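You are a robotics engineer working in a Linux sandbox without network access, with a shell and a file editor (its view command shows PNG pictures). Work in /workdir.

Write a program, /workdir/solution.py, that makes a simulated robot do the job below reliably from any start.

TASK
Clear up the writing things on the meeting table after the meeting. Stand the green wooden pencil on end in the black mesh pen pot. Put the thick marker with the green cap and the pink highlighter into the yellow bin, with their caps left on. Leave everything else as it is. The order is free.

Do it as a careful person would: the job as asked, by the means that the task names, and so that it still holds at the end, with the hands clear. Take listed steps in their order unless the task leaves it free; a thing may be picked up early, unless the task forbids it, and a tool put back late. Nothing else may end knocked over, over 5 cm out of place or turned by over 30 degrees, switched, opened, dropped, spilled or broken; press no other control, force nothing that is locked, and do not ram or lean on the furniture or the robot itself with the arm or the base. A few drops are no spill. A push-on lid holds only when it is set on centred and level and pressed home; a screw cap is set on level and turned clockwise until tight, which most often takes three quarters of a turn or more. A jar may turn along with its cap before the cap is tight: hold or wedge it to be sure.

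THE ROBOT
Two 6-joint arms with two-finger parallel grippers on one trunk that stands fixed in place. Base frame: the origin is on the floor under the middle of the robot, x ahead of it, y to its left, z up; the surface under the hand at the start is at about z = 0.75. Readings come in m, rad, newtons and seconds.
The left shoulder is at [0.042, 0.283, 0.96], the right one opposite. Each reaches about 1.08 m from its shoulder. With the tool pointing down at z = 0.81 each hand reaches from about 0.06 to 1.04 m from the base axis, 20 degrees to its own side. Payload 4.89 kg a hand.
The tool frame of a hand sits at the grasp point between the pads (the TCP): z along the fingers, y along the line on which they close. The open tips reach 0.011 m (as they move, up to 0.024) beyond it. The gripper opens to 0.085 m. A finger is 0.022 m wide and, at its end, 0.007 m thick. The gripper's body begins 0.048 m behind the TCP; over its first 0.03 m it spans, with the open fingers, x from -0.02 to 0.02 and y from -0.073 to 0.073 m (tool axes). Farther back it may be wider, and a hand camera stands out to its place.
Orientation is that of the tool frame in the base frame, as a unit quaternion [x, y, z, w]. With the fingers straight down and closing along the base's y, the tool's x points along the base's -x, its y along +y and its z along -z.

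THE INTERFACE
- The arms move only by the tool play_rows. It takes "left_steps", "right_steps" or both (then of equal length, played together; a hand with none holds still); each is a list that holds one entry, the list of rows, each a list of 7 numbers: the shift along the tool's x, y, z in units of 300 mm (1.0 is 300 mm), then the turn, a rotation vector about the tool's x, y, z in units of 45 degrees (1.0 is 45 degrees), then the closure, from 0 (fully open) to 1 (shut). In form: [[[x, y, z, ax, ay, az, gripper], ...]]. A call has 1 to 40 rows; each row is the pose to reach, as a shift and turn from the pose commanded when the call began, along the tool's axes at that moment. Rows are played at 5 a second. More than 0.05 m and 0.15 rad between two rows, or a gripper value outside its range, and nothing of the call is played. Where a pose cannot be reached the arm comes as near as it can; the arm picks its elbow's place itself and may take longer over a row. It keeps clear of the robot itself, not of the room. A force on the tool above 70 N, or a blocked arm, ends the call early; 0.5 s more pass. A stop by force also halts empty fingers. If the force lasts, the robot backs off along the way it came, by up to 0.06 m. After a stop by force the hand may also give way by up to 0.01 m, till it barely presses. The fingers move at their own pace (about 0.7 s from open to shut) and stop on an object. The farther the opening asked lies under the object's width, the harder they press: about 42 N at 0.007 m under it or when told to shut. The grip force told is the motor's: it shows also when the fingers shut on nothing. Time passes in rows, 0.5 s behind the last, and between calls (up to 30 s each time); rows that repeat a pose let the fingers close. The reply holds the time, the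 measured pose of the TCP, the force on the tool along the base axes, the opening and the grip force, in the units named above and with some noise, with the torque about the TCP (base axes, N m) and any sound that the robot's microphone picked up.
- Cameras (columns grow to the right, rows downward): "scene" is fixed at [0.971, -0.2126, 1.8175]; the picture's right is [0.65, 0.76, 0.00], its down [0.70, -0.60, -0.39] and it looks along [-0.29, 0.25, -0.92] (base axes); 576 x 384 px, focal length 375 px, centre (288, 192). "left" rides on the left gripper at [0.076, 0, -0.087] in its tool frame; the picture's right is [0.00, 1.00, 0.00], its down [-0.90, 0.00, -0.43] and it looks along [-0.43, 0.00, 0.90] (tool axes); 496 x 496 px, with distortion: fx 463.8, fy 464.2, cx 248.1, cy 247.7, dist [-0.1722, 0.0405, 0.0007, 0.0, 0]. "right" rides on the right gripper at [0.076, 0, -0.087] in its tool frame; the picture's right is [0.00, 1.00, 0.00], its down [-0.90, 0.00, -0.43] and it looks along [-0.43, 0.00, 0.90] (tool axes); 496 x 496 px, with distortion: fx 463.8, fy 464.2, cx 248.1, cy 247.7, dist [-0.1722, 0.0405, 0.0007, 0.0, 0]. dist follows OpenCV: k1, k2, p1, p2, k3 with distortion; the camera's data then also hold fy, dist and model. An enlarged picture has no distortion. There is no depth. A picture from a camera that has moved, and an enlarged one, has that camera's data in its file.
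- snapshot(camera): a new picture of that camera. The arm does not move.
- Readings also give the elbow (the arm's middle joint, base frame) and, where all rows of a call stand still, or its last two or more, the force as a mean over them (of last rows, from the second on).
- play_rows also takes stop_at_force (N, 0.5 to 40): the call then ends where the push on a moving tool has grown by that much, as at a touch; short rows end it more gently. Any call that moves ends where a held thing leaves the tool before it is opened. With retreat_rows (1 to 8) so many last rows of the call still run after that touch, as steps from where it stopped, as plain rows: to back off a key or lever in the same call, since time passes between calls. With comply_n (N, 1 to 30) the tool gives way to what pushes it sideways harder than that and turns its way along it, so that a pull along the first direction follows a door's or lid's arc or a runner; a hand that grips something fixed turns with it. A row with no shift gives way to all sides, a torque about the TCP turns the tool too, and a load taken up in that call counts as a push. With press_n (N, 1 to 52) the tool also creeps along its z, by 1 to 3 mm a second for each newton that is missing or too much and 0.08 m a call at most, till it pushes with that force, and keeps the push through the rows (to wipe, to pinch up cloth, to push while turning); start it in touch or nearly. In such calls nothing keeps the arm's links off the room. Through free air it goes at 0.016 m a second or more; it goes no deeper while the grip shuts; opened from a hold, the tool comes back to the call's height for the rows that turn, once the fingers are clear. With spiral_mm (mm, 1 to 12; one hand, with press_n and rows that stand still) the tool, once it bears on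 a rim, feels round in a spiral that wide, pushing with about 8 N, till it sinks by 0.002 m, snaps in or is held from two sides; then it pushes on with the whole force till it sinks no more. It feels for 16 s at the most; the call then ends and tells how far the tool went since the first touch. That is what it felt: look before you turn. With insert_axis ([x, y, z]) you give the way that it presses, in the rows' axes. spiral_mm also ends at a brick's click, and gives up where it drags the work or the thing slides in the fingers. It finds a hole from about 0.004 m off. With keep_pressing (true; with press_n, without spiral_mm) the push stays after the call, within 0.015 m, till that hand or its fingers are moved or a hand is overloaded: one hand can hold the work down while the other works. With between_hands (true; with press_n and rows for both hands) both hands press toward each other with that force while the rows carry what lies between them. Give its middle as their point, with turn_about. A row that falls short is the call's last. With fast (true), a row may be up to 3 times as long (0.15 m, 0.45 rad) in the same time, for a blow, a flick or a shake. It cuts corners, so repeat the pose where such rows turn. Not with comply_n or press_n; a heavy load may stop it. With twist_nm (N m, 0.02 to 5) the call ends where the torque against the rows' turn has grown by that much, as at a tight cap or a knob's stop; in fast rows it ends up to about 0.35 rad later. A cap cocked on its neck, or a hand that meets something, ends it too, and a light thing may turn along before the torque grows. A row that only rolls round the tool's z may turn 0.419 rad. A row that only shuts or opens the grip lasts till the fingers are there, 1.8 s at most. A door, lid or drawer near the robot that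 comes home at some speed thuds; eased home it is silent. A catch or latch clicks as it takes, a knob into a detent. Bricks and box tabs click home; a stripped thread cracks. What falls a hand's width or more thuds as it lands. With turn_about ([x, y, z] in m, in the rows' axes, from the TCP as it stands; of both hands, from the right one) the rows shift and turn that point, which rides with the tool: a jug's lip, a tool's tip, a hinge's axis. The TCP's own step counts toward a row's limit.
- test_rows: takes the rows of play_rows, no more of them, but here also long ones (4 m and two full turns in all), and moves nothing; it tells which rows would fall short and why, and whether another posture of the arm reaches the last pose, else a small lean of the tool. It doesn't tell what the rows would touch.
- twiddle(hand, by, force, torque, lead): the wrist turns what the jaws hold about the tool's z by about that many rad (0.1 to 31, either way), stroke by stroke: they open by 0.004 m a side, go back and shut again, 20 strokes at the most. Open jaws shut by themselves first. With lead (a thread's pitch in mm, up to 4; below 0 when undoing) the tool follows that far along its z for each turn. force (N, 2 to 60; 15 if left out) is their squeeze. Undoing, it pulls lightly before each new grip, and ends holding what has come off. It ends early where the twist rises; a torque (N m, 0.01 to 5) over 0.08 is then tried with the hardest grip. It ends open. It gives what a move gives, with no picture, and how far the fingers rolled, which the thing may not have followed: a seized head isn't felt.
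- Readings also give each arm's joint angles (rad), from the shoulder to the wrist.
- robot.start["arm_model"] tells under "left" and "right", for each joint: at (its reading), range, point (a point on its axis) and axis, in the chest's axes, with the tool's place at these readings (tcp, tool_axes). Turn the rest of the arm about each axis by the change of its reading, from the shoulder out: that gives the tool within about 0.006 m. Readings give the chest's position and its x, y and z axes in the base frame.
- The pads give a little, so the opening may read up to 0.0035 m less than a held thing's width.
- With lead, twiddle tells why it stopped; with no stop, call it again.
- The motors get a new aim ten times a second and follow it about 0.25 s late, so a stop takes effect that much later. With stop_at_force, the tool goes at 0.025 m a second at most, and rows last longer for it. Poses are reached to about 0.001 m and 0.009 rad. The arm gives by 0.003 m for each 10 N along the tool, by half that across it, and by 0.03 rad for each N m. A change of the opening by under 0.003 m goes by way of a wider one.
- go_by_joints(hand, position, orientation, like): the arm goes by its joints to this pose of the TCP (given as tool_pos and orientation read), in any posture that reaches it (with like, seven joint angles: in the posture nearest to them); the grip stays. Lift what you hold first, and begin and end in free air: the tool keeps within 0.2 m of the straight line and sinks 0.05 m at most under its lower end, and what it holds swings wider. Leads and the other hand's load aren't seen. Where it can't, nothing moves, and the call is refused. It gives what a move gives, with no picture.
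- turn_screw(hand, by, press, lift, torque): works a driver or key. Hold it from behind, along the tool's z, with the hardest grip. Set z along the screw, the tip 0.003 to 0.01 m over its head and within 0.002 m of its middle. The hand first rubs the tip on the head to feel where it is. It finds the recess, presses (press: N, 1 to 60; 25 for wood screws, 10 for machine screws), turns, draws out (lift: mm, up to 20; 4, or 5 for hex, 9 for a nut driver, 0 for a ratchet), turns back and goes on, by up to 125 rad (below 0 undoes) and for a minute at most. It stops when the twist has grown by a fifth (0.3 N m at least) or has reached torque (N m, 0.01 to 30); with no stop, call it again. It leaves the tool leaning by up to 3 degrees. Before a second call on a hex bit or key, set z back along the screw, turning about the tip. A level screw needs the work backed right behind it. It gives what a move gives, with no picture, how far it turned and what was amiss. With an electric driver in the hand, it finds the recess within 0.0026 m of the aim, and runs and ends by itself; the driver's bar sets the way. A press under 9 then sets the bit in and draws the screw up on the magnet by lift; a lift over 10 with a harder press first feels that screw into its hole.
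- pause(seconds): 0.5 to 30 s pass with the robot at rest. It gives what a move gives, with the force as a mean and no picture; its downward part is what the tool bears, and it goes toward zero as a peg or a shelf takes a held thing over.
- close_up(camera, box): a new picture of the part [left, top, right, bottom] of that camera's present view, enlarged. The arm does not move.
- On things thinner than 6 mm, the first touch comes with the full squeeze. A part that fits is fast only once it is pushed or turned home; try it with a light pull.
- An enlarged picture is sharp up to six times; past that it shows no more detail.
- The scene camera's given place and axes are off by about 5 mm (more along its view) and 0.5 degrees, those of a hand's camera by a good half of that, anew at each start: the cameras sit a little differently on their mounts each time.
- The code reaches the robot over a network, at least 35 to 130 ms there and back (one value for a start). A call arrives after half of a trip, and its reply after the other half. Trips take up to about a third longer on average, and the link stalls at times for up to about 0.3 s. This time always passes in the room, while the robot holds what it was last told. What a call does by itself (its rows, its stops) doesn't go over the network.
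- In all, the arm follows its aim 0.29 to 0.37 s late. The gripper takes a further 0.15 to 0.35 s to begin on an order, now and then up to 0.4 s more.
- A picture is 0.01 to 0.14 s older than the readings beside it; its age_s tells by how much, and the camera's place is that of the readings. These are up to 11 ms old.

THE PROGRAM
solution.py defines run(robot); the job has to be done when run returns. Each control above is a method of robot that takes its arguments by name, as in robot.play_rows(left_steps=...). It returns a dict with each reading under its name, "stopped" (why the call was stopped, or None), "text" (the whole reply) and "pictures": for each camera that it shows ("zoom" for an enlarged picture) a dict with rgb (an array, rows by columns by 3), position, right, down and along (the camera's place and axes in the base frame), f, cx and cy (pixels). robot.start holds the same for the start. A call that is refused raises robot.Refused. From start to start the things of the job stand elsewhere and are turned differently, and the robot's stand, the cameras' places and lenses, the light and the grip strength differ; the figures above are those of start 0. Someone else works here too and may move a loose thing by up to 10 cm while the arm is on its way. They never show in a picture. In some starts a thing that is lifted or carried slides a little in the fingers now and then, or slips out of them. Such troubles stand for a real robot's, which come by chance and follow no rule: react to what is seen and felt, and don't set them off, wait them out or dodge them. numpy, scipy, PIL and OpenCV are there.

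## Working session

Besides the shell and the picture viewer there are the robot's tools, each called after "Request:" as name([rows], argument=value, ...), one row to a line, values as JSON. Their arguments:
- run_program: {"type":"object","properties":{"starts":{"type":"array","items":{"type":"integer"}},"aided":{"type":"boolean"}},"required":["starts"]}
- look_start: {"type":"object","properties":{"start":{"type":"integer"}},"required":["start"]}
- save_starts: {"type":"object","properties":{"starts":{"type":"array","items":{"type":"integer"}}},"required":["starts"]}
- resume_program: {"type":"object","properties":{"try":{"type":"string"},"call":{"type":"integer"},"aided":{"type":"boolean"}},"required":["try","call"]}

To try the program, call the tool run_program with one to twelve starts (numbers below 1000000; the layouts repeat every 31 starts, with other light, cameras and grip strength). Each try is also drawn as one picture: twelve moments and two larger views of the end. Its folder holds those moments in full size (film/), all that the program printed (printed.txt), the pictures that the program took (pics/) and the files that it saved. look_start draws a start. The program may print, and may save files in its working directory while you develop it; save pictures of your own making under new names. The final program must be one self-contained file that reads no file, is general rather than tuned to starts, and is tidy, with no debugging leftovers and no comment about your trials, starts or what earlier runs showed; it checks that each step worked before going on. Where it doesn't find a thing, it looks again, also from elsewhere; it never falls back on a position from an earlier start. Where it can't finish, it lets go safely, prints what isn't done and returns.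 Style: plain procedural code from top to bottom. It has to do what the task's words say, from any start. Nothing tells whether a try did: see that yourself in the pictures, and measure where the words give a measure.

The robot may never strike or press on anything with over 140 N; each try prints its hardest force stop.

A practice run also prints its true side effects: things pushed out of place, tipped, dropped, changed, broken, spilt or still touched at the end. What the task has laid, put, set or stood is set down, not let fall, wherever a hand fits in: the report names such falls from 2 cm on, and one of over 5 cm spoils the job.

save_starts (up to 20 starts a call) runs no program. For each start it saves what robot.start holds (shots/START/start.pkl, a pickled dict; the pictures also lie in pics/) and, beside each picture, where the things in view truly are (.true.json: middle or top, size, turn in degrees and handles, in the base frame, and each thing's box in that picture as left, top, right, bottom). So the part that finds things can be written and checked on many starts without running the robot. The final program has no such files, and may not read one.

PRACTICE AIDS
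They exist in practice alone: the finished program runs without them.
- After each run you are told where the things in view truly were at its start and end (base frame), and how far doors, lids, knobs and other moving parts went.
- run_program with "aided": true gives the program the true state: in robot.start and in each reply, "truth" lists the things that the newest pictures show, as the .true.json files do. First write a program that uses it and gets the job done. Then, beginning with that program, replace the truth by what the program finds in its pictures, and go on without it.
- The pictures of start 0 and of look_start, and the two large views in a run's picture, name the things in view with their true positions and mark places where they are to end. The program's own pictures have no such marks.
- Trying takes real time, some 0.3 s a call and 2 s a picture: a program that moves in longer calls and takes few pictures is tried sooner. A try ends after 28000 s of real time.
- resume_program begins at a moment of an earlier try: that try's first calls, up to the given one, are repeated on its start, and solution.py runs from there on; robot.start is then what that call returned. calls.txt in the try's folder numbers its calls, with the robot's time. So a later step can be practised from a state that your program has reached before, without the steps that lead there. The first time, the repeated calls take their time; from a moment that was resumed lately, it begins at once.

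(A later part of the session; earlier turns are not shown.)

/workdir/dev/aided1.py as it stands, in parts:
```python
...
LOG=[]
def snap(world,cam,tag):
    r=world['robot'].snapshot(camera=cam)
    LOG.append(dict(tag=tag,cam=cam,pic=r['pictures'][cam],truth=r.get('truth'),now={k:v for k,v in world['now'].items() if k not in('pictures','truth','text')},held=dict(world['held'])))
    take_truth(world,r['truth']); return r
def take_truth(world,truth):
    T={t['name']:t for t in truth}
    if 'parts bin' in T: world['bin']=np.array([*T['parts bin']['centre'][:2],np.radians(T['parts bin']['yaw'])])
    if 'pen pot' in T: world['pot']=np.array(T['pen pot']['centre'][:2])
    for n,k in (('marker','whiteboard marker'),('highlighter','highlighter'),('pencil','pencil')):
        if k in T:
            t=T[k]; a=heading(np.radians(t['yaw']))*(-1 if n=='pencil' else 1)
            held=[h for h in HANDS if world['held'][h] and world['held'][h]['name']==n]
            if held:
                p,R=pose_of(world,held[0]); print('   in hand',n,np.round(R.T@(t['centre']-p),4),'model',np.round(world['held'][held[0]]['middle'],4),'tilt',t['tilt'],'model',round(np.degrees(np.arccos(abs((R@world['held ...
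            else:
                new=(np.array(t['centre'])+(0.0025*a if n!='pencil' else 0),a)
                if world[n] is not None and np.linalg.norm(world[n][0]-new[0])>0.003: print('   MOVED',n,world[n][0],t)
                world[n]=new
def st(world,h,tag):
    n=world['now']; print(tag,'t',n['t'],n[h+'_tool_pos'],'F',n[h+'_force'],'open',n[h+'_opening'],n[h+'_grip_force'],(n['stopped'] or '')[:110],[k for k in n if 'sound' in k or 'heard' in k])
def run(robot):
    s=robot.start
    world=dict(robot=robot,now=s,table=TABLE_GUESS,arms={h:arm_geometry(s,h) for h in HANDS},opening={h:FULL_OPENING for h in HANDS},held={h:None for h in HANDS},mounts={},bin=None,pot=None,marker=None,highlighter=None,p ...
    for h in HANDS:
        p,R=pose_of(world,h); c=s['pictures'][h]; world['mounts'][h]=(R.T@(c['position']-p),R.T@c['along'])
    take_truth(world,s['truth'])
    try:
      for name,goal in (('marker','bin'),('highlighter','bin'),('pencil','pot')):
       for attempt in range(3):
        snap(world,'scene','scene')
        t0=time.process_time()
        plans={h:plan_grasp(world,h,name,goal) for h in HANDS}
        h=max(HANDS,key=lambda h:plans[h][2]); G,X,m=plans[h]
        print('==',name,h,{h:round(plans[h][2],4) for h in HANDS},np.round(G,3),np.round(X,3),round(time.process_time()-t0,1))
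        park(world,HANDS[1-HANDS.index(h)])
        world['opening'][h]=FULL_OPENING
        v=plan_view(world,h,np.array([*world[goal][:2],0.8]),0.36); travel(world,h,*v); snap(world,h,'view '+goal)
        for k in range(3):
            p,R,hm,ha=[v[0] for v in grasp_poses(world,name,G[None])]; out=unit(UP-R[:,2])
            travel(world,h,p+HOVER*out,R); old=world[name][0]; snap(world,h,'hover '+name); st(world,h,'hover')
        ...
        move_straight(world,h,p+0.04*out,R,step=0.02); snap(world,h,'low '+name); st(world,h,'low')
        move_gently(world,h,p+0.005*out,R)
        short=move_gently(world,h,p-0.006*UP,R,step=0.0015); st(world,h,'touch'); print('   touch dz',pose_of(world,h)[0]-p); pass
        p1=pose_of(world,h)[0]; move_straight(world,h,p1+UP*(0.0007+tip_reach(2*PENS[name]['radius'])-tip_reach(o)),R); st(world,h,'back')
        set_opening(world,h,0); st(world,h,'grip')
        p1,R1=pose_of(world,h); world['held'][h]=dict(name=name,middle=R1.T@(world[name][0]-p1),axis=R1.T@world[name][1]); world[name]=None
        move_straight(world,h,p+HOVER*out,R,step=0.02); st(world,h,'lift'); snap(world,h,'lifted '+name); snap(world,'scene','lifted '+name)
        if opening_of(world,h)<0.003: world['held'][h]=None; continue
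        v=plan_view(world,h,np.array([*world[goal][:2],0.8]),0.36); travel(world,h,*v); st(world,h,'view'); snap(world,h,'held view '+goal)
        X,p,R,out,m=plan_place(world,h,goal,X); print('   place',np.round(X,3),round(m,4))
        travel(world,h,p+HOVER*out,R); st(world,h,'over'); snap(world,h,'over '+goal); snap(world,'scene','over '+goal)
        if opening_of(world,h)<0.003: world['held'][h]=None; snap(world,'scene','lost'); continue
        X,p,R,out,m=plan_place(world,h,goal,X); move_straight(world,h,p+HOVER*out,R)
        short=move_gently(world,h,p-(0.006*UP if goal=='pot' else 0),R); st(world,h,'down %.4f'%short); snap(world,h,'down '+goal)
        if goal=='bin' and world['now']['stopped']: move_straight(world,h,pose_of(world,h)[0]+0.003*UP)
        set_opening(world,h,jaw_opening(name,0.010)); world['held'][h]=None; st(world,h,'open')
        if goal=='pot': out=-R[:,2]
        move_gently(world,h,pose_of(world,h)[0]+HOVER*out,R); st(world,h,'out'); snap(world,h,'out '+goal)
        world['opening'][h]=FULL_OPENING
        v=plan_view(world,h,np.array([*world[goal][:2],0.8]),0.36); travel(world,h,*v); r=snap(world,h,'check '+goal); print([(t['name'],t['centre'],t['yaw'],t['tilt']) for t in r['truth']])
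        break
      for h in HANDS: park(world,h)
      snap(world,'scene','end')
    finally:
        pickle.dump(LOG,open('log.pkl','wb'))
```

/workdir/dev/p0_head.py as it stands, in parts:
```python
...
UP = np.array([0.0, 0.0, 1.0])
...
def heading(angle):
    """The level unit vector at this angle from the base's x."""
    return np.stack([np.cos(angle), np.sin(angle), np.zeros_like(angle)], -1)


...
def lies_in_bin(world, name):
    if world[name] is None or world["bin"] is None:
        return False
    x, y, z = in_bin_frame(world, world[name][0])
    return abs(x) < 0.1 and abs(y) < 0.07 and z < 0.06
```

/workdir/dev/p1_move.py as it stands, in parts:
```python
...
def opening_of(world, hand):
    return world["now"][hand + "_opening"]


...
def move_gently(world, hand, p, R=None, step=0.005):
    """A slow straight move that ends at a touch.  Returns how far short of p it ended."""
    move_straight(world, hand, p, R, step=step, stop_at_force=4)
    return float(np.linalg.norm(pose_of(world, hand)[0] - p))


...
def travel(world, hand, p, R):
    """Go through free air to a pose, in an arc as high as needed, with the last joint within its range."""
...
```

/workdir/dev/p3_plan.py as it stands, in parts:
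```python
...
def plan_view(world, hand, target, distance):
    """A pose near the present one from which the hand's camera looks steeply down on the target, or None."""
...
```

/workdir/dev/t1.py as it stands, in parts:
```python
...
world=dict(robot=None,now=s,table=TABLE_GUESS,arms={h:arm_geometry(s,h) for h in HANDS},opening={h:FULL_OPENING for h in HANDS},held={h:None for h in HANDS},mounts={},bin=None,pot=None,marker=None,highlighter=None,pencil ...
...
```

Request:
run_program(starts=[1,2,3,4,5,6,7,8], aided=true)

```text
start 1: the program crashed; ended at 63 s after 29 calls; force stops 0; side effects: none; picture: runs/005_start1/film.png
truly, at the start (base frame, m): whiteboard marker middle [0.819, 0.282, 0.759], turned -70.0 degrees; parts bin middle [0.957, 0.043, 0.805], turned -11.0 degrees; pencil middle [0.7, -0.081, 0.754], turned -70.0 degrees; pen pot middle [0.8, -0.279, 0.799], turned -8.0 degrees; highlighter middle [0.719, 0.122, 0.759], turned -70.0 degrees; highlighter cap middle [0.743, 0.073, 0.759], turned -70.0 degrees; marker cap middle [0.843, 0.233, 0.759], turned -70.0 degrees
truly, at the end (base frame, m): whiteboard marker middle [0.968, 0.043, 0.765], turned -58.0 degrees; parts bin middle [0.957, 0.043, 0.805], turned -11.0 degrees; pencil middle [0.7, -0.081, 0.754], turned -70.0 degrees; pen pot middle [0.8, -0.279, 0.799], turned -8.0 degrees; highlighter middle [0.719, 0.122, 0.759], turned -70.0 degrees; marker cap middle [0.922, 0.013, 0.765], turned -58.0 degrees; highlighter cap middle [0.743, 0.073, 0.759], turned -70.0 degrees; cable box lid middle [1.106, 0.0, 0.748], turned to -0.0 degrees (shut 0.0, open 105.0)
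truly, parts that move: cable box lid turns from 0 (shut) to 105 (open) degrees: -0 at the start, -0 to -0 on the way, -0 at the end
== marker left {'left': 0.0167, 'right': -0.2059} [-0.004 -0.273 -1.   ] [ 1.100e-02 -0.000e+00 -2.367e+00 -2.000e-03  2.190e-01  2.000e-03
  2.240e-01] 8.3
hover t 26.4 [0.8256, 0.2628, 0.9059] F [-0.2, 0.0, -0.1] open 0.0851 0.0  []
low t 28.2 [0.8206, 0.2753, 0.8186] F [0.1, 0.5, 0.0] open 0.0392 0.1  []
touch t 32.5 [0.8219, 0.278, 0.7748] F [-0.3, 0.3, 0.4] open 0.0392 0.1 stopped in row 6 (left hand): the force on the tool changed by as much as was asked; the commanded pose now li []
   touch dz [ 0.00180573 -0.00099352 -0.00247644]
back t 33.4 [0.8223, 0.2782, 0.7773] F [0.8, 0.6, 0.5] open 0.0392 0.3  []
grip t 35.5 [0.8224, 0.2783, 0.7773] F [-0.8, 0.1, -0.5] open 0.0167 39.6  []
lift t 37.6 [0.8248, 0.2625, 0.9051] F [0.6, -0.4, -1.1] open 0.0167 39.9  []
   in hand marker [-0.0003 -0.0002  0.0187] model [-0.0029 -0.0019  0.0182] tilt 90 model 89.9
   in hand marker [-0.0003 -0.0002  0.0187] model [-0.0029 -0.0019  0.0182] tilt 90 model 89.9
view t 42.4 [0.907, 0.0438, 1.0529] F [-0.8, -0.6, -0.5] open 0.0167 39.4  []
   in hand marker [-0.0007  0.0003  0.0189] model [-0.0029 -0.0019  0.0182] tilt 93 model 86.5
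   place [ 1.000e-02  2.000e-03 -2.387e+00 -1.100e-02  2.170e-01  1.000e-03
  2.200e-01] 0.0174
over t 45.2 [0.9565, 0.0434, 0.9128] F [-0.5, 0.2, 0.0] open 0.0167 39.7  []
   in hand marker [-0.001   0.0002  0.0187] model [-0.0029 -0.0019  0.0182] tilt 89 model 89.3
   in hand marker [-0.0004 -0.0007  0.0186] model [-0.0029 -0.0019  0.0182] tilt 89 model 89.3
down 0.0029 t 52.9 [0.9623, 0.0446, 0.7854] F [-0.7, 0.1, 0.4] open 0.0167 39.5  []
   in hand marker [-0.0009  0.0006  0.0193] model [-0.0029 -0.0019  0.0182] tilt 88 model 88.6
open t 55.0 [0.9624, 0.0447, 0.7854] F [-0.1, -1.1, 0.1] open 0.0262 0.0  []
out t 61.0 [0.9533, 0.0459, 0.9137] F [0.7, -0.4, 0.9] open 0.0268 0.1  []
Traceback (most recent call last):
  File "solution.py", line 532, in run
    v=plan_view(world,h,np.array([*world[goal][:2],0.8]),0.36); travel(world,h,*v); r=snap(world,h,'check '+goal); print([(t['name'],t['centre'],t['yaw'],t['tilt']) for t in r['truth']])
                                                                                                                                                 ~^^^^^^^
KeyError: 'yaw'

start 2: the program crashed; ended at 81 s after 31 calls; force stops 0; side effects: none; picture: runs/005_start2/film.png
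truly, at the start (base frame, m): whiteboard marker middle [0.819, 0.332, 0.759], turned -70.0 degrees; parts bin middle [0.956, 0.018, 0.805], turned 88.0 degrees; pencil middle [0.7, -0.031, 0.754], turned -70.0 degrees; pen pot middle [0.665, -0.233, 0.799], turned -110.0 degrees; highlighter middle [0.719, 0.172, 0.759], turned -70.0 degrees; highlighter cap middle [0.743, 0.123, 0.759], turned -70.0 degrees; marker cap middle [0.843, 0.283, 0.759], turned -70.0 degrees
truly, at the end (base frame, m): whiteboard marker middle [0.958, 0.025, 0.764], turned 42.0 degrees; parts bin middle [0.956, 0.018, 0.805], turned 88.0 degrees; pencil middle [0.7, -0.031, 0.754], turned -70.0 degrees; pen pot middle [0.665, -0.233, 0.799], turned -110.0 degrees; highlighter middle [0.719, 0.172, 0.759], turned -70.0 degrees; marker cap middle [0.921, 0.064, 0.764], turned 42.0 degrees; highlighter cap middle [0.743, 0.123, 0.759], turned -70.0 degrees; cable box lid middle [1.106, 0.05, 0.748], turned to -0.0 degrees (shut 0.0, open 105.0)
truly, parts that move: cable box lid turns from 0 (shut) to 105 (open) degrees: -0 at the start, -0 to -0 on the way, -0 at the end
== marker left {'left': 0.0133, 'right': -0.2782} [-0.031 -0.44  -1.   ] [ 0.012 -0.001  0.749  0.039  0.109  0.     0.168] 8.5
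hover t 28.0 [0.8215, 0.3254, 0.9048] F [0.7, -0.1, -0.5] open 0.0853 0.0  []
low t 30.0 [0.815, 0.3443, 0.8181] F [0.4, -0.8, 0.2] open 0.0397 0.0  []
touch t 34.5 [0.8122, 0.3508, 0.7753] F [0.7, -0.6, 1.6] open 0.0397 0.2 stopped in row 7 (left hand): the force on the tool changed by as much as was asked; the commanded pose now li []
   touch dz [ 0.00037439 -0.00091146 -0.00229948]
back t 35.5 [0.8111, 0.3512, 0.7771] F [-1.3, 0.6, 0.3] open 0.0397 0.0  []
grip t 37.6 [0.8113, 0.3512, 0.7775] F [0.6, 0.8, 0.7] open 0.0167 24.8  []
lift t 39.8 [0.8216, 0.3261, 0.9053] F [-0.3, 0.2, -0.1] open 0.0167 25.9  []
   in hand marker [-0.026  -0.0005  0.008 ] model [-0.0288  0.0006  0.007 ] tilt 90 model 89.7
   in hand marker [-0.026  -0.0005  0.008 ] model [-0.0288  0.0006  0.007 ] tilt 90 model 89.7
view t 45.0 [0.9032, 0.0214, 1.0496] F [0.2, 0.4, 0.1] open 0.0167 25.5  []
   in hand marker [-0.0264 -0.0002  0.0081] model [-0.0288  0.0006  0.007 ] tilt 85 model 85.4
   place [ 0.011 -0.001  0.764  0.038  0.101  0.     0.178] 0.0157
over t 62.5 [0.9683, 0.0233, 0.9148] F [-0.3, 0.7, -0.3] open 0.0167 26.2  []
   in hand marker [-0.0267 -0.0004  0.0085] model [-0.0288  0.0006  0.007 ] tilt 92 model 87.5
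   in hand marker [-0.0267 -0.0004  0.0085] model [-0.0288  0.0006  0.007 ] tilt 92 model 87.5
down 0.0015 t 70.7 [0.9759, 0.0142, 0.7859] F [-0.4, -0.1, 0.0] open 0.0167 25.7  []
   in hand marker [-0.0259 -0.0004  0.0083] model [-0.0288  0.0006  0.007 ] tilt 91 model 88.5
open t 72.7 [0.9759, 0.0141, 0.7859] F [0.3, -0.1, -0.1] open 0.0269 0.0  []
out t 78.9 [0.9702, 0.0239, 0.915] F [0.8, -0.5, 0.3] open 0.0269 0.0  []
Traceback (most recent call last):
  File "solution.py", line 532, in run
    v=plan_view(world,h,np.array([*world[goal][:2],0.8]),0.36); travel(world,h,*v); r=snap(world,h,'check '+goal); print([(t['name'],t['centre'],t['yaw'],t['tilt']) for t in r['truth']])
                                                                                                                                                 ~^^^^^^^
KeyError: 'yaw'

start 3: the program crashed; ended at 64 s after 28 calls; force stops 0; side effects: none; picture: runs/005_start3/film.png
truly, at the start (base frame, m): whiteboard marker middle [0.819, 0.282, 0.759], turned -70.0 degrees; parts bin middle [0.981, 0.014, 0.805], turned -89.0 degrees; pencil middle [0.7, -0.081, 0.754], turned -70.0 degrees; pen pot middle [0.812, -0.047, 0.799], turned 75.0 degrees; highlighter middle [0.719, 0.122, 0.759], turned -70.0 degrees
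truly, at the end (base frame, m): whiteboard marker middle [0.99, 0.016, 0.765], turned 118.0 degrees; parts bin middle [0.981, 0.014, 0.805], turned -89.0 degrees; pencil middle [0.7, -0.081, 0.754], turned -70.0 degrees; pen pot middle [0.812, -0.047, 0.799], turned 75.0 degrees; marker cap middle [0.943, -0.011, 0.764], turned 118.0 degrees; highlighter cap middle [0.743, 0.073, 0.759], turned -70.0 degrees; cable box lid middle [1.106, 0.0, 0.748], turned to -0.0 degrees (shut 0.0, open 105.0)
truly, parts that move: cable box lid turns from 0 (shut) to 105 (open) degrees: -0 at the start, -0 to -0 on the way, -0 at the end
== marker left {'left': 0.0013, 'right': -0.1986} [0.006 0.11  1.   ] [-0.01   0.002 -1.097  0.011  0.369  0.01   0.204] 8.6
hover t 21.4 [0.8254, 0.2661, 0.9054] F [0.0, -0.1, -0.6] open 0.0853 0.1  []
low t 23.2 [0.8238, 0.2701, 0.8159] F [-0.3, 0.1, 1.0] open 0.0389 0.1  []
touch t 27.9 [0.8229, 0.2725, 0.7735] F [0.1, 0.4, 0.9] open 0.0389 0.6 stopped in row 8 (left hand): the force on the tool changed by as much as was asked; the commanded pose now li []
   touch dz [ 0.00038943  0.00014521 -0.00275941]
back t 28.9 [0.8227, 0.2725, 0.7757] F [0.1, -0.3, -0.6] open 0.0389 0.0  []
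grip t 31.0 [0.8228, 0.2725, 0.7758] F [0.5, -0.5, 0.0] open 0.0166 38.0  []
lift t 33.2 [0.8244, 0.2651, 0.906] F [-0.3, -1.0, -0.3] open 0.0166 37.9  []
   in hand marker [-0.0075  0.0002  0.018 ] model [-0.0059  0.0003  0.0175] tilt 90 model 89.5
   in hand marker [-0.0075  0.0002  0.018 ] model [-0.0059  0.0003  0.0175] tilt 90 model 89.5
view t 36.6 [0.9335, 0.0484, 1.0499] F [0.1, -0.2, -0.3] open 0.0166 37.8  []
   in hand marker [-0.0076 -0.0006  0.0176] model [-0.0059  0.0003  0.0175] tilt 62 model 62.2
   place [-0.011  0.002 -1.104  0.016  0.367  0.01   0.206] 0.0015
over t 42.6 [0.9664, 0.0336, 0.9192] F [-0.2, -0.9, -0.4] open 0.0166 37.3  []
   in hand marker [-0.0088 -0.0004  0.0177] model [-0.0059  0.0003  0.0175] tilt 93 model 89.1
   in hand marker [-0.0088 -0.0004  0.0177] model [-0.0059  0.0003  0.0175] tilt 93 model 89.1
down 0.0005 t 50.6 [0.9733, 0.0247, 0.7908] F [-0.9, 0.6, -0.6] open 0.0166 37.9  []
   in hand marker [-0.0094  0.0004  0.018 ] model [-0.0059  0.0003  0.0175] tilt 93 model 89.6
open t 52.5 [0.9734, 0.0249, 0.7909] F [0.1, 0.0, 0.2] open 0.0272 0.1  []
out t 58.4 [0.9657, 0.0322, 0.9195] F [-0.1, -0.5, 0.3] open 0.0272 0.0  []
Traceback (most recent call last):
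  File "solution.py", line 532, in run
    v=plan_view(world,h,np.array([*world[goal][:2],0.8]),0.36); travel(world,h,*v); r=snap(world,h,'check '+goal); print([(t['name'],t['centre'],t['yaw'],t['tilt']) for t in r['truth']])
                                                                                                                                                 ~^^^^^^^
KeyError: 'yaw'

start 4: the program crashed; ended at 65 s after 30 calls; force stops 0; side effects: none; picture: runs/005_start4/film.png
truly, at the start (base frame, m): whiteboard marker middle [0.819, 0.282, 0.759], turned -70.0 degrees; parts bin middle [0.95, 0.018, 0.805], turned 59.0 degrees; pencil middle [0.7, -0.081, 0.754], turned -70.0 degrees; pen pot middle [0.662, -0.375, 0.799], turned 23.0 degrees; highlighter middle [0.719, 0.122, 0.759], turned -70.0 degrees
truly, at the end (base frame, m): whiteboard marker middle [0.964, -0.016, 0.765], turned 118.0 degrees; parts bin middle [0.95, 0.018, 0.805], turned 59.0 degrees; pencil middle [0.7, -0.081, 0.754], turned -70.0 degrees; pen pot middle [0.662, -0.375, 0.799], turned 23.0 degrees; highlighter middle [0.719, 0.122, 0.759], turned -70.0 degrees; marker cap middle [0.917, -0.042, 0.764], turned 118.0 degrees; highlighter cap middle [0.743, 0.073, 0.759], turned -70.0 degrees; cable box lid middle [1.106, 0.0, 0.748], turned to -0.0 degrees (shut 0.0, open 105.0)
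truly, parts that move: cable box lid turns from 0 (shut) to 105 (open) degrees: -0 at the start, -0 to -0 on the way, -0 at the end
68, 'right': -0.1952} [-0.022 -0.157 -1.   ] [-0.01  -0.023  2.65   0.117  0.282  0.     0.247] 8.2
hover t 26.6 [0.8172, 0.2885, 0.9065] F [-0.5, -0.2, 0.1] open 0.0851 0.0  []
low t 28.4 [0.8151, 0.2943, 0.8164] F [0.9, -0.5, 0.1] open 0.0392 0.1  []
touch t 32.9 [0.8128, 0.2968, 0.7741] F [0.0, 0.0, 1.7] open 0.0392 0.4 stopped in row 7 (left hand): the force on the tool changed by as much as was asked; the commanded pose now li []
   touch dz [-0.00059098 -0.00061067 -0.00252298]
back t 33.8 [0.813, 0.297, 0.7759] F [0.5, -0.2, 0.4] open 0.0392 0.0  []
grip t 35.7 [0.813, 0.297, 0.7759] F [0.0, -0.3, -0.7] open 0.017 29.6  []
lift t 37.9 [0.8161, 0.2879, 0.9062] F [-0.2, -0.2, -0.2] open 0.017 29.8  []
   in hand marker [-0.0185  0.0005  0.0144] model [-0.0211  0.0006  0.0138] tilt 90 model 89.9
   in hand marker [-0.0185  0.0005  0.0144] model [-0.0211  0.0006  0.0138] tilt 90 model 89.9
view t 42.8 [0.9002, 0.0235, 1.0538] F [0.0, -0.5, 0.9] open 0.017 30.1  []
   in hand marker [-0.0184 -0.0003  0.0145] model [-0.0211  0.0006  0.0138] tilt 101 model 79.0
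   place [-0.018 -0.021  2.608  0.11   0.264  0.     0.277] 0.0079
over t 45.6 [0.9583, 0.0065, 0.9185] F [0.6, -1.3, -1.2] open 0.017 30.1  []
   in hand marker [-0.0188 -0.0005  0.0156] model [-0.0211  0.0006  0.0138] tilt 99 model 83.5
   in hand marker [-0.0188 -0.0005  0.0156] model [-0.0211  0.0006  0.0138] tilt 99 model 83.5
down 0.0069 t 53.6 [0.9684, 0.0035, 0.7961] F [-1.1, 0.0, -0.1] open 0.017 30.1 stopped in row 27 (left hand): the force on the tool changed by as much as was asked; the commanded pose now l []
   in hand marker [-0.0192  0.0005  0.0154] model [-0.0211  0.0006  0.0138] tilt 98 model 83.9
open t 56.5 [0.9685, 0.0036, 0.7996] F [0.8, 0.0, 0.8] open 0.0277 0.0  []
out t 62.6 [0.9561, 0.007, 0.9284] F [-0.2, -0.4, -0.8] open 0.0277 0.1  []
Traceback (most recent call last):
  File "solution.py", line 532, in run
    v=plan_view(world,h,np.array([*world[goal][:2],0.8]),0.36); travel(world,h,*v); r=snap(world,h,'check '+goal); print([(t['name'],t['centre'],t['yaw'],t['tilt']) for t in r['truth']])
                                                                                                                                                 ~^^^^^^^
KeyError: 'yaw'

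start 5: the program crashed; ended at 82 s after 32 calls; force stops 0; side effects: none; picture: runs/005_start5/film.png
truly, at the start (base frame, m): whiteboard marker middle [0.869, 0.282, 0.759], turned -70.0 degrees; parts bin middle [1.002, -0.06, 0.805], turned -11.0 degrees; pencil middle [0.75, -0.081, 0.754], turned -70.0 degrees; pen pot middle [0.888, -0.286, 0.799], turned 46.0 degrees; highlighter middle [0.769, 0.122, 0.759], turned -70.0 degrees
truly, at the end (base frame, m): whiteboard marker middle [0.977, -0.067, 0.765], turned -87.0 degrees; parts bin middle [1.002, -0.06, 0.805], turned -11.0 degrees; pencil middle [0.75, -0.081, 0.754], turned -70.0 degrees; pen pot middle [0.888, -0.286, 0.799], turned 46.0 degrees; highlighter middle [0.769, 0.122, 0.759], turned -70.0 degrees; marker cap middle [1.031, -0.063, 0.764], turned -87.0 degrees; highlighter cap middle [0.793, 0.073, 0.759], turned -70.0 degrees; cable box lid middle [1.156, 0.0, 0.748], turned to -0.0 degrees (shut 0.0, open 105.0)
truly, parts that move: cable box lid turns from 0 (shut) to 105 (open) degrees: -0 at the start, -0 to -0 on the way, -0 at the end
== marker left {'left': -0.005, 'right': -0.3216} [-0.004  0.361 -1.   ] [-0.023 -0.018  0.242 -0.028 -0.378  0.011  0.13 ] 8.2
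hover t 29.1 [0.8586, 0.3101, 0.905] F [-0.3, 0.0, -0.3] open 0.0854 0.0  []
low t 30.8 [0.864, 0.2959, 0.8159] F [0.2, -0.1, -0.1] open 0.0396 0.0  []
touch t 35.2 [0.8664, 0.2887, 0.775] F [0.2, 0.1, 0.5] open 0.0396 0.0 stopped in row 8 (left hand): the force on the tool changed by as much as was asked; the commanded pose now li []
   touch dz [-0.00019953  0.00010477 -0.002539  ]
back t 36.1 [0.8661, 0.2887, 0.7771] F [-0.2, -0.2, 0.5] open 0.0396 0.1  []
grip t 38.1 [0.8662, 0.2887, 0.7771] F [0.3, -0.2, -0.4] open 0.0167 31.6  []
lift t 40.2 [0.8588, 0.3097, 0.9054] F [-0.1, 0.0, -1.6] open 0.0167 31.4  []
   in hand marker [-0.001  -0.0005  0.02  ] model [-0.0026  0.0003  0.0204] tilt 90 model 89.7
   in hand marker [-0.001  -0.0005  0.02  ] model [-0.0026  0.0003  0.0204] tilt 90 model 89.7
view t 46.8 [0.9279, -0.0321, 1.0426] F [0.5, 0.3, -0.1] open 0.0167 32.1  []
   in hand marker [-0.002  -0.      0.0212] model [-0.0026  0.0003  0.0204] tilt 138 model 42.1
   place [-0.022 -0.012  0.238 -0.029 -0.359  0.011  0.136] -0.0038
over t 58.4 [0.9607, -0.057, 0.9227] F [0.4, 0.2, 0.4] open 0.0167 31.8  []
   in hand marker [-0.0011  0.0002  0.0208] model [-0.0026  0.0003  0.0204] tilt 88 model 88.3
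   in hand marker [-0.0011  0.0002  0.0208] model [-0.0026  0.0003  0.0204] tilt 88 model 88.3
down 0.0005 t 66.9 [0.9673, -0.0628, 0.793] F [0.2, 0.3, 0.4] open 0.0167 31.7  []
   in hand marker [-0.0014  0.0002  0.0213] model [-0.0026  0.0003  0.0204] tilt 88 model 88.3
open t 68.8 [0.9674, -0.0626, 0.793] F [0.5, -0.3, 0.3] open 0.0269 0.0  []
out t 74.6 [0.9607, -0.0576, 0.9229] F [-0.3, -0.9, 0.1] open 0.0269 0.1  []
Traceback (most recent call last):
  File "solution.py", line 532, in run
    v=plan_view(world,h,np.array([*world[goal][:2],0.8]),0.36); travel(world,h,*v); r=snap(world,h,'check '+goal); print([(t['name'],t['centre'],t['yaw'],t['tilt']) for t in r['truth']])
                                                                                                                                                 ~^^^^^^^
KeyError: 'yaw'

start 6: the program crashed; ended at 80 s after 32 calls; force stops 0; side effects: none; picture: runs/005_start6/film.png
truly, at the start (base frame, m): whiteboard marker middle [0.819, 0.232, 0.759], turned -70.0 degrees; parts bin middle [0.945, -0.047, 0.805], turned -148.0 degrees; pencil middle [0.7, -0.131, 0.754], turned -70.0 degrees; pen pot middle [0.716, -0.398, 0.799], turned -153.0 degrees; highlighter middle [0.719, 0.072, 0.759], turned -70.0 degrees
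truly, at the end (base frame, m): whiteboard marker middle [0.964, -0.056, 0.765], turned 160.0 degrees; parts bin middle [0.945, -0.047, 0.805], turned -148.0 degrees; pencil middle [0.7, -0.131, 0.754], turned -70.0 degrees; pen pot middle [0.716, -0.398, 0.799], turned -153.0 degrees; marker cap middle [0.981, -0.004, 0.765], turned 160.0 degrees; highlighter cap middle [0.743, 0.023, 0.759], turned -70.0 degrees; cable box lid middle [1.106, -0.05, 0.748], turned to -0.0 degrees (shut 0.0, open 105.0)
truly, parts that move: cable box lid turns from 0 (shut) to 105 (open) degrees: -0 at the start, -0 to -0 on the way, -0 at the end
1177} [-0.038  0.053 -1.   ] [-0.011  0.008 -2.428  0.103 -0.439  0.     0.26 ] 8.2
hover t 27.1 [0.8047, 0.2708, 0.906] F [0.4, -0.1, 0.5] open 0.0849 0.0  []
low t 28.9 [0.8049, 0.2669, 0.8145] F [0.3, -0.5, 0.2] open 0.0393 0.2  []
touch t 33.6 [0.8074, 0.2667, 0.773] F [-0.4, -0.5, 0.1] open 0.0393 0.5 stopped in row 8 (left hand): the force on the tool changed by as much as was asked; the commanded pose now li []
   touch dz [ 0.00090878  0.00033242 -0.00274661]
back t 34.5 [0.8078, 0.2668, 0.7752] F [-0.7, 0.2, 0.9] open 0.0393 0.1  []
grip t 36.6 [0.8078, 0.2669, 0.7753] F [-0.4, -0.3, -0.1] open 0.0166 35.0  []
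lift t 38.8 [0.8031, 0.2701, 0.9063] F [-0.6, -0.6, -0.7] open 0.0166 34.8  []
   in hand marker [-0.0365  0.0001  0.0182] model [-0.0381 -0.001   0.0186] tilt 90 model 89.5
   in hand marker [-0.0365  0.0001  0.0182] model [-0.0381 -0.001   0.0186] tilt 90 model 89.5
view t 44.6 [0.8896, -0.0356, 1.0469] F [-0.5, -0.5, -0.5] open 0.0166 34.6  []
   in hand marker [-0.0363  0.0008  0.0214] model [-0.0381 -0.001   0.0186] tilt 119 model 65.3
   place [-0.01   0.011 -2.471  0.103 -0.434  0.     0.236] 0.0113
over t 59.5 [0.9273, -0.0778, 0.9178] F [0.3, 0.2, -0.1] open 0.0166 34.9  []
   in hand marker [-0.0364 -0.0001  0.0211] model [-0.0381 -0.001   0.0186] tilt 100 model 84.1
   in hand marker [-0.0364 -0.0001  0.0211] model [-0.0381 -0.001   0.0186] tilt 100 model 84.1
down 0.0073 t 67.9 [0.9385, -0.0825, 0.7962] F [0.7, 0.4, -0.6] open 0.0166 34.6 stopped in row 27 (left hand): the force on the tool changed by as much as was asked; the commanded pose now l []
   in hand marker [-0.036  -0.      0.0205] model [-0.0381 -0.001   0.0186] tilt 98 model 84.1
open t 70.8 [0.9385, -0.0827, 0.7993] F [-0.3, 0.2, 0.5] open 0.0278 0.0  []
out t 76.9 [0.9274, -0.0768, 0.9293] F [0.5, 0.6, -0.3] open 0.0278 0.1  []
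Traceback (most recent call last):
  File "solution.py", line 532, in run
    v=plan_view(world,h,np.array([*world[goal][:2],0.8]),0.36); travel(world,h,*v); r=snap(world,h,'check '+goal); print([(t['name'],t['centre'],t['yaw'],t['tilt']) for t in r['truth']])
                                                                                                                                                 ~^^^^^^^
KeyError: 'yaw'

start 7: the program crashed; ended at 70 s after 31 calls; force stops 0; side effects: none; picture: runs/005_start7/film.png
truly, at the start (base frame, m): whiteboard marker middle [0.819, 0.282, 0.759], turned -70.0 degrees; parts bin middle [0.922, -0.001, 0.805], turned 149.0 degrees; pencil middle [0.7, -0.081, 0.754], turned -70.0 degrees; pen pot middle [0.698, -0.398, 0.799], turned -45.0 degrees; highlighter middle [0.719, 0.122, 0.759], turned -70.0 degrees
truly, at the end (base frame, m): whiteboard marker middle [0.934, -0.007, 0.765], turned -77.0 degrees; parts bin middle [0.922, -0.001, 0.805], turned 149.0 degrees; pencil middle [0.7, -0.081, 0.754], turned -70.0 degrees; pen pot middle [0.698, -0.398, 0.799], turned -45.0 degrees; highlighter middle [0.719, 0.122, 0.759], turned -70.0 degrees; marker cap middle [0.986, 0.007, 0.764], turned -77.0 degrees; highlighter cap middle [0.743, 0.073, 0.759], turned -70.0 degrees; cable box lid middle [1.106, 0.0, 0.748], turned to -0.0 degrees (shut 0.0, open 105.0)
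truly, parts that move: cable box lid turns from 0 (shut) to 105 (open) degrees: -0 at the start, -0 to -0 on the way, -0 at the end
000e-03 -2.368e+00 -2.300e-02 -2.070e-01  1.000e-03
  5.290e-01] 8.2
hover t 19.5 [0.8127, 0.2954, 0.9053] F [0.9, 0.1, -0.4] open 0.0852 0.1  []
low t 21.3 [0.8162, 0.287, 0.8172] F [-0.7, -0.6, 0.1] open 0.0388 0.1  []
touch t 26.1 [0.8189, 0.2837, 0.7745] F [-0.9, 0.0, 1.0] open 0.0388 0.3 stopped in row 8 (left hand): the force on the tool changed by as much as was asked; the commanded pose now li []
   touch dz [ 4.90149316e-04  7.85780790e-05 -2.38574826e-03]
back t 27.0 [0.8189, 0.284, 0.7764] F [-0.4, -0.4, -0.6] open 0.0388 0.1  []
grip t 29.1 [0.8189, 0.2839, 0.7765] F [-0.1, 0.3, -0.4] open 0.0169 29.9  []
lift t 31.3 [0.8136, 0.2938, 0.9053] F [0.1, 0.1, -0.5] open 0.0169 30.4  []
   in hand marker [-0.0016  0.0001  0.0173] model [0.0008 0.0005 0.018 ] tilt 90 model 89.9
   in hand marker [-0.0016  0.0001  0.0173] model [0.0008 0.0005 0.018 ] tilt 90 model 89.9
view t 34.6 [0.8912, 0.0317, 1.0534] F [0.3, 1.0, 0.1] open 0.0169 29.3  []
   in hand marker [-0.0022  0.0005  0.0187] model [0.0008 0.0005 0.018 ] tilt 83 model 82.9
   place [-1.700e-02 -2.000e-03 -2.376e+00 -2.300e-02 -1.930e-01  1.000e-03
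  5.120e-01] 0.0172
over t 50.6 [0.9158, 0.004, 0.9121] F [-0.6, -0.3, -0.3] open 0.0169 29.9  []
   in hand marker [-0.002  -0.0004  0.0205] model [0.0008 0.0005 0.018 ] tilt 89 model 88.8
   in hand marker [-0.002  -0.0004  0.0205] model [0.0008 0.0005 0.018 ] tilt 89 model 88.8
down 0.0028 t 59.1 [0.9316, -0.0063, 0.7859] F [0.0, 0.8, 1.1] open 0.0169 29.8 stopped in row 26 (left hand): the force on the tool changed by as much as was asked; the commanded pose now l []
   in hand marker [-0.0029  0.0003  0.0202] model [0.0008 0.0005 0.018 ] tilt 89 model 88.9
open t 62.0 [0.9315, -0.0062, 0.7887] F [0.6, -0.4, -0.1] open 0.0269 0.0  []
out t 68.2 [0.9147, 0.0029, 0.9174] F [-0.7, -0.1, 0.9] open 0.0269 0.0  []
Traceback (most recent call last):
  File "solution.py", line 532, in run
    v=plan_view(world,h,np.array([*world[goal][:2],0.8]),0.36); travel(world,h,*v); r=snap(world,h,'check '+goal); print([(t['name'],t['centre'],t['yaw'],t['tilt']) for t in r['truth']])
                                                                                                                                                 ~^^^^^^^
KeyError: 'yaw'

start 8: the program crashed; ended at 65 s after 30 calls; force stops 0; side effects: none; picture: runs/005_start8/film.png
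truly, at the start (base frame, m): whiteboard marker middle [0.819, 0.282, 0.759], turned -70.0 degrees; parts bin middle [0.937, 0.006, 0.805], turned 142.0 degrees; pencil middle [0.7, -0.081, 0.754], turned -70.0 degrees; pen pot middle [0.859, -0.272, 0.799], turned -11.0 degrees; highlighter middle [0.719, 0.122, 0.759], turned -70.0 degrees; marker cap middle [0.843, 0.233, 0.759], turned -70.0 degrees; highlighter cap middle [0.743, 0.073, 0.759], turned -70.0 degrees
truly, at the end (base frame, m): whiteboard marker middle [0.942, 0.001, 0.765], turned -84.0 degrees; parts bin middle [0.937, 0.006, 0.805], turned 142.0 degrees; pencil middle [0.7, -0.081, 0.754], turned -70.0 degrees; pen pot middle [0.859, -0.272, 0.799], turned -11.0 degrees; highlighter middle [0.719, 0.122, 0.759], turned -70.0 degrees; marker cap middle [0.888, -0.006, 0.765], turned -84.0 degrees; highlighter cap middle [0.743, 0.073, 0.759], turned -70.0 degrees; cable box lid middle [1.106, 0.0, 0.748], turned to -0.0 degrees (shut 0.0, open 105.0)
truly, parts that move: cable box lid turns from 0 (shut) to 105 (open) degrees: -0 at the start, -0 to -0 on the way, -0 at the end
ft': 0.017, 'right': -0.1973} [-0.    -0.204 -1.   ] [-0.009 -0.001  0.773  0.024  0.204  0.001  0.455] 8.3
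hover t 26.6 [0.8266, 0.2644, 0.9073] F [0.6, 0.8, 0.2] open 0.0851 0.1  []
low t 28.3 [0.8205, 0.2731, 0.8163] F [0.1, 0.1, -0.1] open 0.0386 0.1  []
touch t 32.6 [0.8217, 0.2756, 0.7744] F [0.0, -0.2, 0.6] open 0.0386 0.0 stopped in row 8 (left hand): the force on the tool changed by as much as was asked; the commanded pose now li []
   touch dz [ 0.00078658 -0.00114292 -0.00253046]
back t 33.5 [0.8207, 0.2753, 0.7768] F [0.6, -0.1, -0.7] open 0.0386 0.1  []
grip t 35.5 [0.8218, 0.2758, 0.7767] F [0.1, -0.4, -0.2] open 0.0167 35.4  []
lift t 37.7 [0.8255, 0.265, 0.9063] F [0.3, -0.2, 0.7] open 0.0167 36.6  []
   in hand marker [ 0.0025 -0.0003  0.0193] model [ 0.0006 -0.0005  0.0182] tilt 90 model 89.5
   in hand marker [ 0.0025 -0.0003  0.0193] model [ 0.0006 -0.0005  0.0182] tilt 90 model 89.5
view t 42.4 [0.8849, 0.0065, 1.052] F [-1.0, 0.5, 0.4] open 0.0167 35.4  []
   in hand marker [ 0.0022 -0.0001  0.0221] model [ 0.0006 -0.0005  0.0182] tilt 98 model 82.4
   place [-0.006 -0.001  0.771  0.013  0.206  0.002  0.466] 0.0172
over t 45.8 [0.924, 0.0175, 0.9121] F [1.4, 0.1, -0.8] open 0.0167 35.8  []
   in hand marker [ 0.0019 -0.0002  0.0224] model [ 0.0006 -0.0005  0.0182] tilt 91 model 89.3
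   in hand marker [ 0.0019 -0.0002  0.0224] model [ 0.0006 -0.0005  0.0182] tilt 91 model 89.3
down 0.0045 t 53.9 [0.9346, 0.006, 0.7871] F [-1.2, -0.7, 0.1] open 0.0167 35.1 stopped in row 27 (left hand): the force on the tool changed by as much as was asked; the commanded pose now l []
   in hand marker [0.0022 0.0001 0.0226] model [ 0.0006 -0.0005  0.0182] tilt 91 model 89.4
open t 56.7 [0.9352, 0.0051, 0.79] F [0.2, 0.1, 0.2] open 0.027 0.0  []
out t 62.8 [0.9207, 0.015, 0.9189] F [0.5, -0.4, 0.3] open 0.027 0.1  []
Traceback (most recent call last):
  File "solution.py", line 532, in run
    v=plan_view(world,h,np.array([*world[goal][:2],0.8]),0.36); travel(world,h,*v); r=snap(world,h,'check '+goal); print([(t['name'],t['centre'],t['yaw'],t['tilt']) for t in r['truth']])
                                                                                                                                                 ~^^^^^^^
KeyError: 'yaw'
```

```bash
cd /workdir; python3 - <<'E'
p='/workdir/dev/aided1.py'; s=open(p).read()
s=s.replace("t['yaw'],t['tilt']) for t in r['truth']])","t.get('yaw'),t.get('tilt')) for t in r['truth']])")
s=s.replace("LOG=[]","LOG=[]\nOUT=open('log.txt','w')\nimport builtins\ndef print(*a): builtins.print(*a,file=OUT,flush=True)")
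s=s.replace("""        short=move_gently(world,h,p-(0.006*UP if goal=='pot' else 0),R);""","""        if goal=='pot':
            move_gently(world,h,p+0.01*UP,R); p=p+heading(X[0])*(0.032-0.094*np.tan(X[1])); move_gently(world,h,p+0.006*UP,R)
        short=move_gently(world,h,p-(0.006*UP if goal=='pot' else 0),R,step=0.002 if goal=='pot' else 0.005);""")
s=s.replace("""        v=plan_view(world,h,np.array([*world[goal][:2],0.8]),0.36); travel(world,h,*v); st(world,h,'view'); snap(world,h,'held view '+goal)\n""","")
s=s.replace("""snap(world,'scene','over '+goal)""","""snap(world,'scene','over '+goal); zoom(world,np.array([*world[goal][:2],0.85]),0.22,'zoom over '+goal)""")
s=s.replace("""        snap(world,'scene','scene')\n""","""        snap(world,'scene','scene'); zoom(world,np.array([0.8,0,0.75]),0.35,'zoom table')\n""")
s=s.replace("""      snap(world,'scene','end')""","""      snap(world,'scene','end'); zoom(world,np.array([*world['pot'],0.8]),0.15,'zoom end pot'); zoom(world,np.array([*world['bin'][:2],0.8]),0.18,'zoom end bin')""")
s=s.replace("def take_truth","""def zoom(world,P,rad,tag):
    c=world['robot'].start['pictures']['scene']; d=P-c['position']; z=d@c['along']; u,v=c['cx']+c['f']*(d@c['right'])/z,c['cy']+c['f']*(d@c['down'])/z; k=c['f']*rad/z
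    r=world['robot'].close_up(camera='scene',box=[int(max(0,u-1.5*k)),int(max(0,v-k)),int(min(576,u+1.5*k)),int(min(384,v+k))])
    LOG.append(dict(tag=tag,cam='zoom',pic=r['pictures']['zoom'],truth=r.get('truth'),now={k:v for k,v in world['now'].items() if k not in('pictures','truth','text')},held=dict(world['held'])))
def take_truth""")
s=s.replace("(n['stopped'] or '')[:110]","(n['stopped'] or '')[:160]")
s=s.replace("if opening_of(world,h)<0.003: world['held'][h]=None; snap(world,'scene','lost'); continue","if opening_of(world,h)<0.003: print(world['now']['text']); world['held'][h]=None; snap(world,'scene','lost'); continue")
s=s.replace("        snap(world,'scene','scene');","        snap(world,'scene','scene')\n        if goal=='bin' and lies_in_bin(world,name): break\n       ")
open(p,'w').write(s)
E
cat dev/p0_head.py dev/p1_move.py dev/p3_plan.py dev/aided1.py > solution.py; python3 -c "import ast;ast.parse(open('solution.py').read())"
```

```text
(no output)
```

Request:
run_program(starts=[3,5,7,8,9,10,11,12], aided=true)

```text
start 3: the program ran to its end; ended at 199 s after 93 calls; force stops 0; side effects: none; picture: runs/006_start3/film.png
truly, at the start (base frame, m): whiteboard marker middle [0.819, 0.282, 0.759], turned -70.0 degrees; parts bin middle [0.981, 0.014, 0.805], turned -89.0 degrees; pencil middle [0.7, -0.081, 0.754], turned -70.0 degrees; pen pot middle [0.812, -0.047, 0.799], turned 75.0 degrees; highlighter middle [0.719, 0.122, 0.759], turned -70.0 degrees
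truly, at the end (base frame, m): whiteboard marker middle [0.984, 0.026, 0.765], turned -64.0 degrees; parts bin middle [0.981, 0.014, 0.805], turned -89.0 degrees; pencil middle [0.835, -0.027, 0.84], turned 40.0 degrees; pen pot middle [0.812, -0.047, 0.799], turned 75.0 degrees; highlighter middle [0.981, 0.076, 0.765], turned -63.0 degrees
truly, parts that move: cable box lid turns from 0 (shut) to 105 (open) degrees: -0 at the start, -0 to -0 on the way, -0 at the end

start 5: the program ran to its end; ended at 213 s after 97 calls; force stops 0; side effects: none; picture: runs/006_start5/film.png
truly, at the start (base frame, m): whiteboard marker middle [0.869, 0.282, 0.759], turned -70.0 degrees; parts bin middle [1.002, -0.06, 0.805], turned -11.0 degrees; pencil middle [0.75, -0.081, 0.754], turned -70.0 degrees; pen pot middle [0.888, -0.286, 0.799], turned 46.0 degrees; highlighter middle [0.769, 0.122, 0.759], turned -70.0 degrees
truly, at the end (base frame, m): whiteboard marker middle [0.976, -0.072, 0.765], turned -88.0 degrees; parts bin middle [1.002, -0.06, 0.805], turned -11.0 degrees; pencil middle [0.904, -0.314, 0.84], turned -29.0 degrees; pen pot middle [0.889, -0.288, 0.799], turned 46.0 degrees; highlighter middle [1.049, -0.048, 0.773], turned 145.0 degrees
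truly, parts that move: cable box lid turns from 0 (shut) to 105 (open) degrees: -0 at the start, -0 to -0 on the way, -0 at the end

start 7: the program ran to its end; ended at 190 s after 94 calls; force stops 0; side effects: none; picture: runs/006_start7/film.png
truly, at the start (base frame, m): whiteboard marker middle [0.819, 0.282, 0.759], turned -70.0 degrees; parts bin middle [0.922, -0.001, 0.805], turned 149.0 degrees; pencil middle [0.7, -0.081, 0.754], turned -70.0 degrees; pen pot middle [0.698, -0.398, 0.799], turned -45.0 degrees; highlighter middle [0.719, 0.122, 0.759], turned -70.0 degrees
truly, at the end (base frame, m): whiteboard marker middle [0.933, -0.006, 0.765], turned -78.0 degrees; parts bin middle [0.923, -0.001, 0.805], turned 149.0 degrees; pencil middle [0.666, -0.397, 0.84], turned 148.0 degrees; pen pot middle [0.697, -0.398, 0.799], turned -45.0 degrees; highlighter middle [0.899, 0.008, 0.778], turned -77.0 degrees
truly, parts that move: cable box lid turns from 0 (shut) to 105 (open) degrees: -0 at the start, -0 to -0 on the way, -0 at the end

start 8: the program ran to its end; ended at 208 s after 95 calls; force stops 0; side effects: none; picture: runs/006_start8/film.png
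truly, at the start (base frame, m): whiteboard marker middle [0.819, 0.282, 0.759], turned -70.0 degrees; parts bin middle [0.937, 0.006, 0.805], turned 142.0 degrees; pencil middle [0.7, -0.081, 0.754], turned -70.0 degrees; pen pot middle [0.859, -0.272, 0.799], turned -11.0 degrees; highlighter middle [0.719, 0.122, 0.759], turned -70.0 degrees; marker cap middle [0.843, 0.233, 0.759], turned -70.0 degrees; highlighter cap middle [0.743, 0.073, 0.759], turned -70.0 degrees
truly, at the end (base frame, m): whiteboard marker middle [0.94, 0.007, 0.765], turned -85.0 degrees; parts bin middle [0.937, 0.006, 0.805], turned 142.0 degrees; pencil middle [0.88, -0.248, 0.84], turned 75.0 degrees; pen pot middle [0.86, -0.271, 0.799], turned -12.0 degrees; highlighter middle [0.928, 0.024, 0.778], turned -167.0 degrees
truly, parts that move: cable box lid turns from 0 (shut) to 105 (open) degrees: -0 at the start, -0 to -0 on the way, -0 at the end

start 9: the program ran to its end; ended at 176 s after 91 calls; force stops 0; side effects: none; picture: runs/006_start9/film.png
truly, at the start (base frame, m): whiteboard marker middle [0.819, 0.332, 0.759], turned -70.0 degrees; parts bin middle [0.939, 0.09, 0.805], turned 128.0 degrees; pencil middle [0.7, -0.031, 0.754], turned -70.0 degrees; pen pot middle [0.701, -0.356, 0.799], turned 142.0 degrees; highlighter middle [0.719, 0.172, 0.759], turned -70.0 degrees; highlighter cap middle [0.743, 0.123, 0.759], turned -70.0 degrees
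truly, at the end (base frame, m): whiteboard marker middle [0.955, 0.074, 0.764], turned 175.0 degrees; parts bin middle [0.938, 0.09, 0.805], turned 128.0 degrees; pencil middle [0.673, -0.343, 0.84], turned 157.0 degrees; pen pot middle [0.701, -0.356, 0.799], turned 142.0 degrees; highlighter middle [0.924, 0.103, 0.776], turned -17.0 degrees
truly, parts that move: cable box lid turns from 0 (shut) to 105 (open) degrees: -0 at the start, -0 to -0 on the way, -0 at the end

start 10: the program ran to its end; ended at 204 s after 95 calls; force stops 0; side effects: none; picture: runs/006_start10/film.png
truly, at the start (base frame, m): whiteboard marker middle [0.819, 0.232, 0.759], turned -70.0 degrees; parts bin middle [0.936, -0.029, 0.805], turned 172.0 degrees; pencil middle [0.7, -0.131, 0.754], turned -70.0 degrees; pen pot middle [0.791, -0.293, 0.799], turned 32.0 degrees; highlighter middle [0.719, 0.072, 0.759], turned -70.0 degrees; highlighter cap middle [0.743, 0.023, 0.759], turned -70.0 degrees; marker cap middle [0.843, 0.183, 0.759], turned -70.0 degrees
truly, at the end (base frame, m): whiteboard marker middle [0.93, -0.029, 0.765], turned 126.0 degrees; parts bin middle [0.934, -0.026, 0.805], turned 172.0 degrees; pencil middle [0.812, -0.269, 0.84], turned 78.0 degrees; pen pot middle [0.792, -0.292, 0.799], turned 31.0 degrees; highlighter middle [0.978, -0.033, 0.777], turned 41.0 degrees
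truly, parts that move: cable box lid turns from 0 (shut) to 105 (open) degrees: -0 at the start, -0 to -0 on the way, -0 at the end

start 11: the program ran to its end; ended at 221 s after 98 calls; force stops 0; side effects: none; picture: runs/006_start11/film.png
truly, at the start (base frame, m): whiteboard marker middle [0.819, 0.282, 0.759], turned -70.0 degrees; parts bin middle [0.948, -0.028, 0.805], turned -62.0 degrees; pencil middle [0.7, -0.081, 0.754], turned -70.0 degrees; pen pot middle [0.777, -0.258, 0.799], turned -164.0 degrees; highlighter middle [0.719, 0.122, 0.759], turned -70.0 degrees
truly, at the end (base frame, m): whiteboard marker middle [0.955, -0.043, 0.765], turned -19.0 degrees; parts bin middle [0.948, -0.028, 0.805], turned -62.0 degrees; pencil middle [0.782, -0.289, 0.84], turned -78.0 degrees; pen pot middle [0.777, -0.259, 0.799], turned -164.0 degrees; highlighter middle [0.943, -0.001, 0.777], turned 55.0 degrees
truly, parts that move: cable box lid turns from 0 (shut) to 105 (open) degrees: -0 at the start, -0 to -0 on the way, -0 at the end

start 12: the program ran to its end; ended at 187 s after 92 calls; force stops 0; side effects: none; picture: runs/006_start12/film.png
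truly, at the start (base frame, m): whiteboard marker middle [0.869, 0.332, 0.759], turned -70.0 degrees; parts bin middle [0.962, 0.024, 0.805], turned 88.0 degrees; pencil middle [0.75, -0.031, 0.754], turned -70.0 degrees; pen pot middle [0.774, -0.336, 0.799], turned 61.0 degrees; highlighter middle [0.769, 0.172, 0.759], turned -70.0 degrees
truly, at the end (base frame, m): whiteboard marker middle [0.983, 0.018, 0.765], turned 138.0 degrees; parts bin middle [0.962, 0.024, 0.805], turned 88.0 degrees; pencil middle [0.789, -0.363, 0.84], turned -63.0 degrees; pen pot middle [0.774, -0.336, 0.799], turned 61.0 degrees; highlighter middle [1.004, 0.036, 0.781], turned 139.0 degrees
truly, parts that move: cable box lid turns from 0 (shut) to 105 (open) degrees: -0 at the start, -0 to -0 on the way, -0 at the end
```

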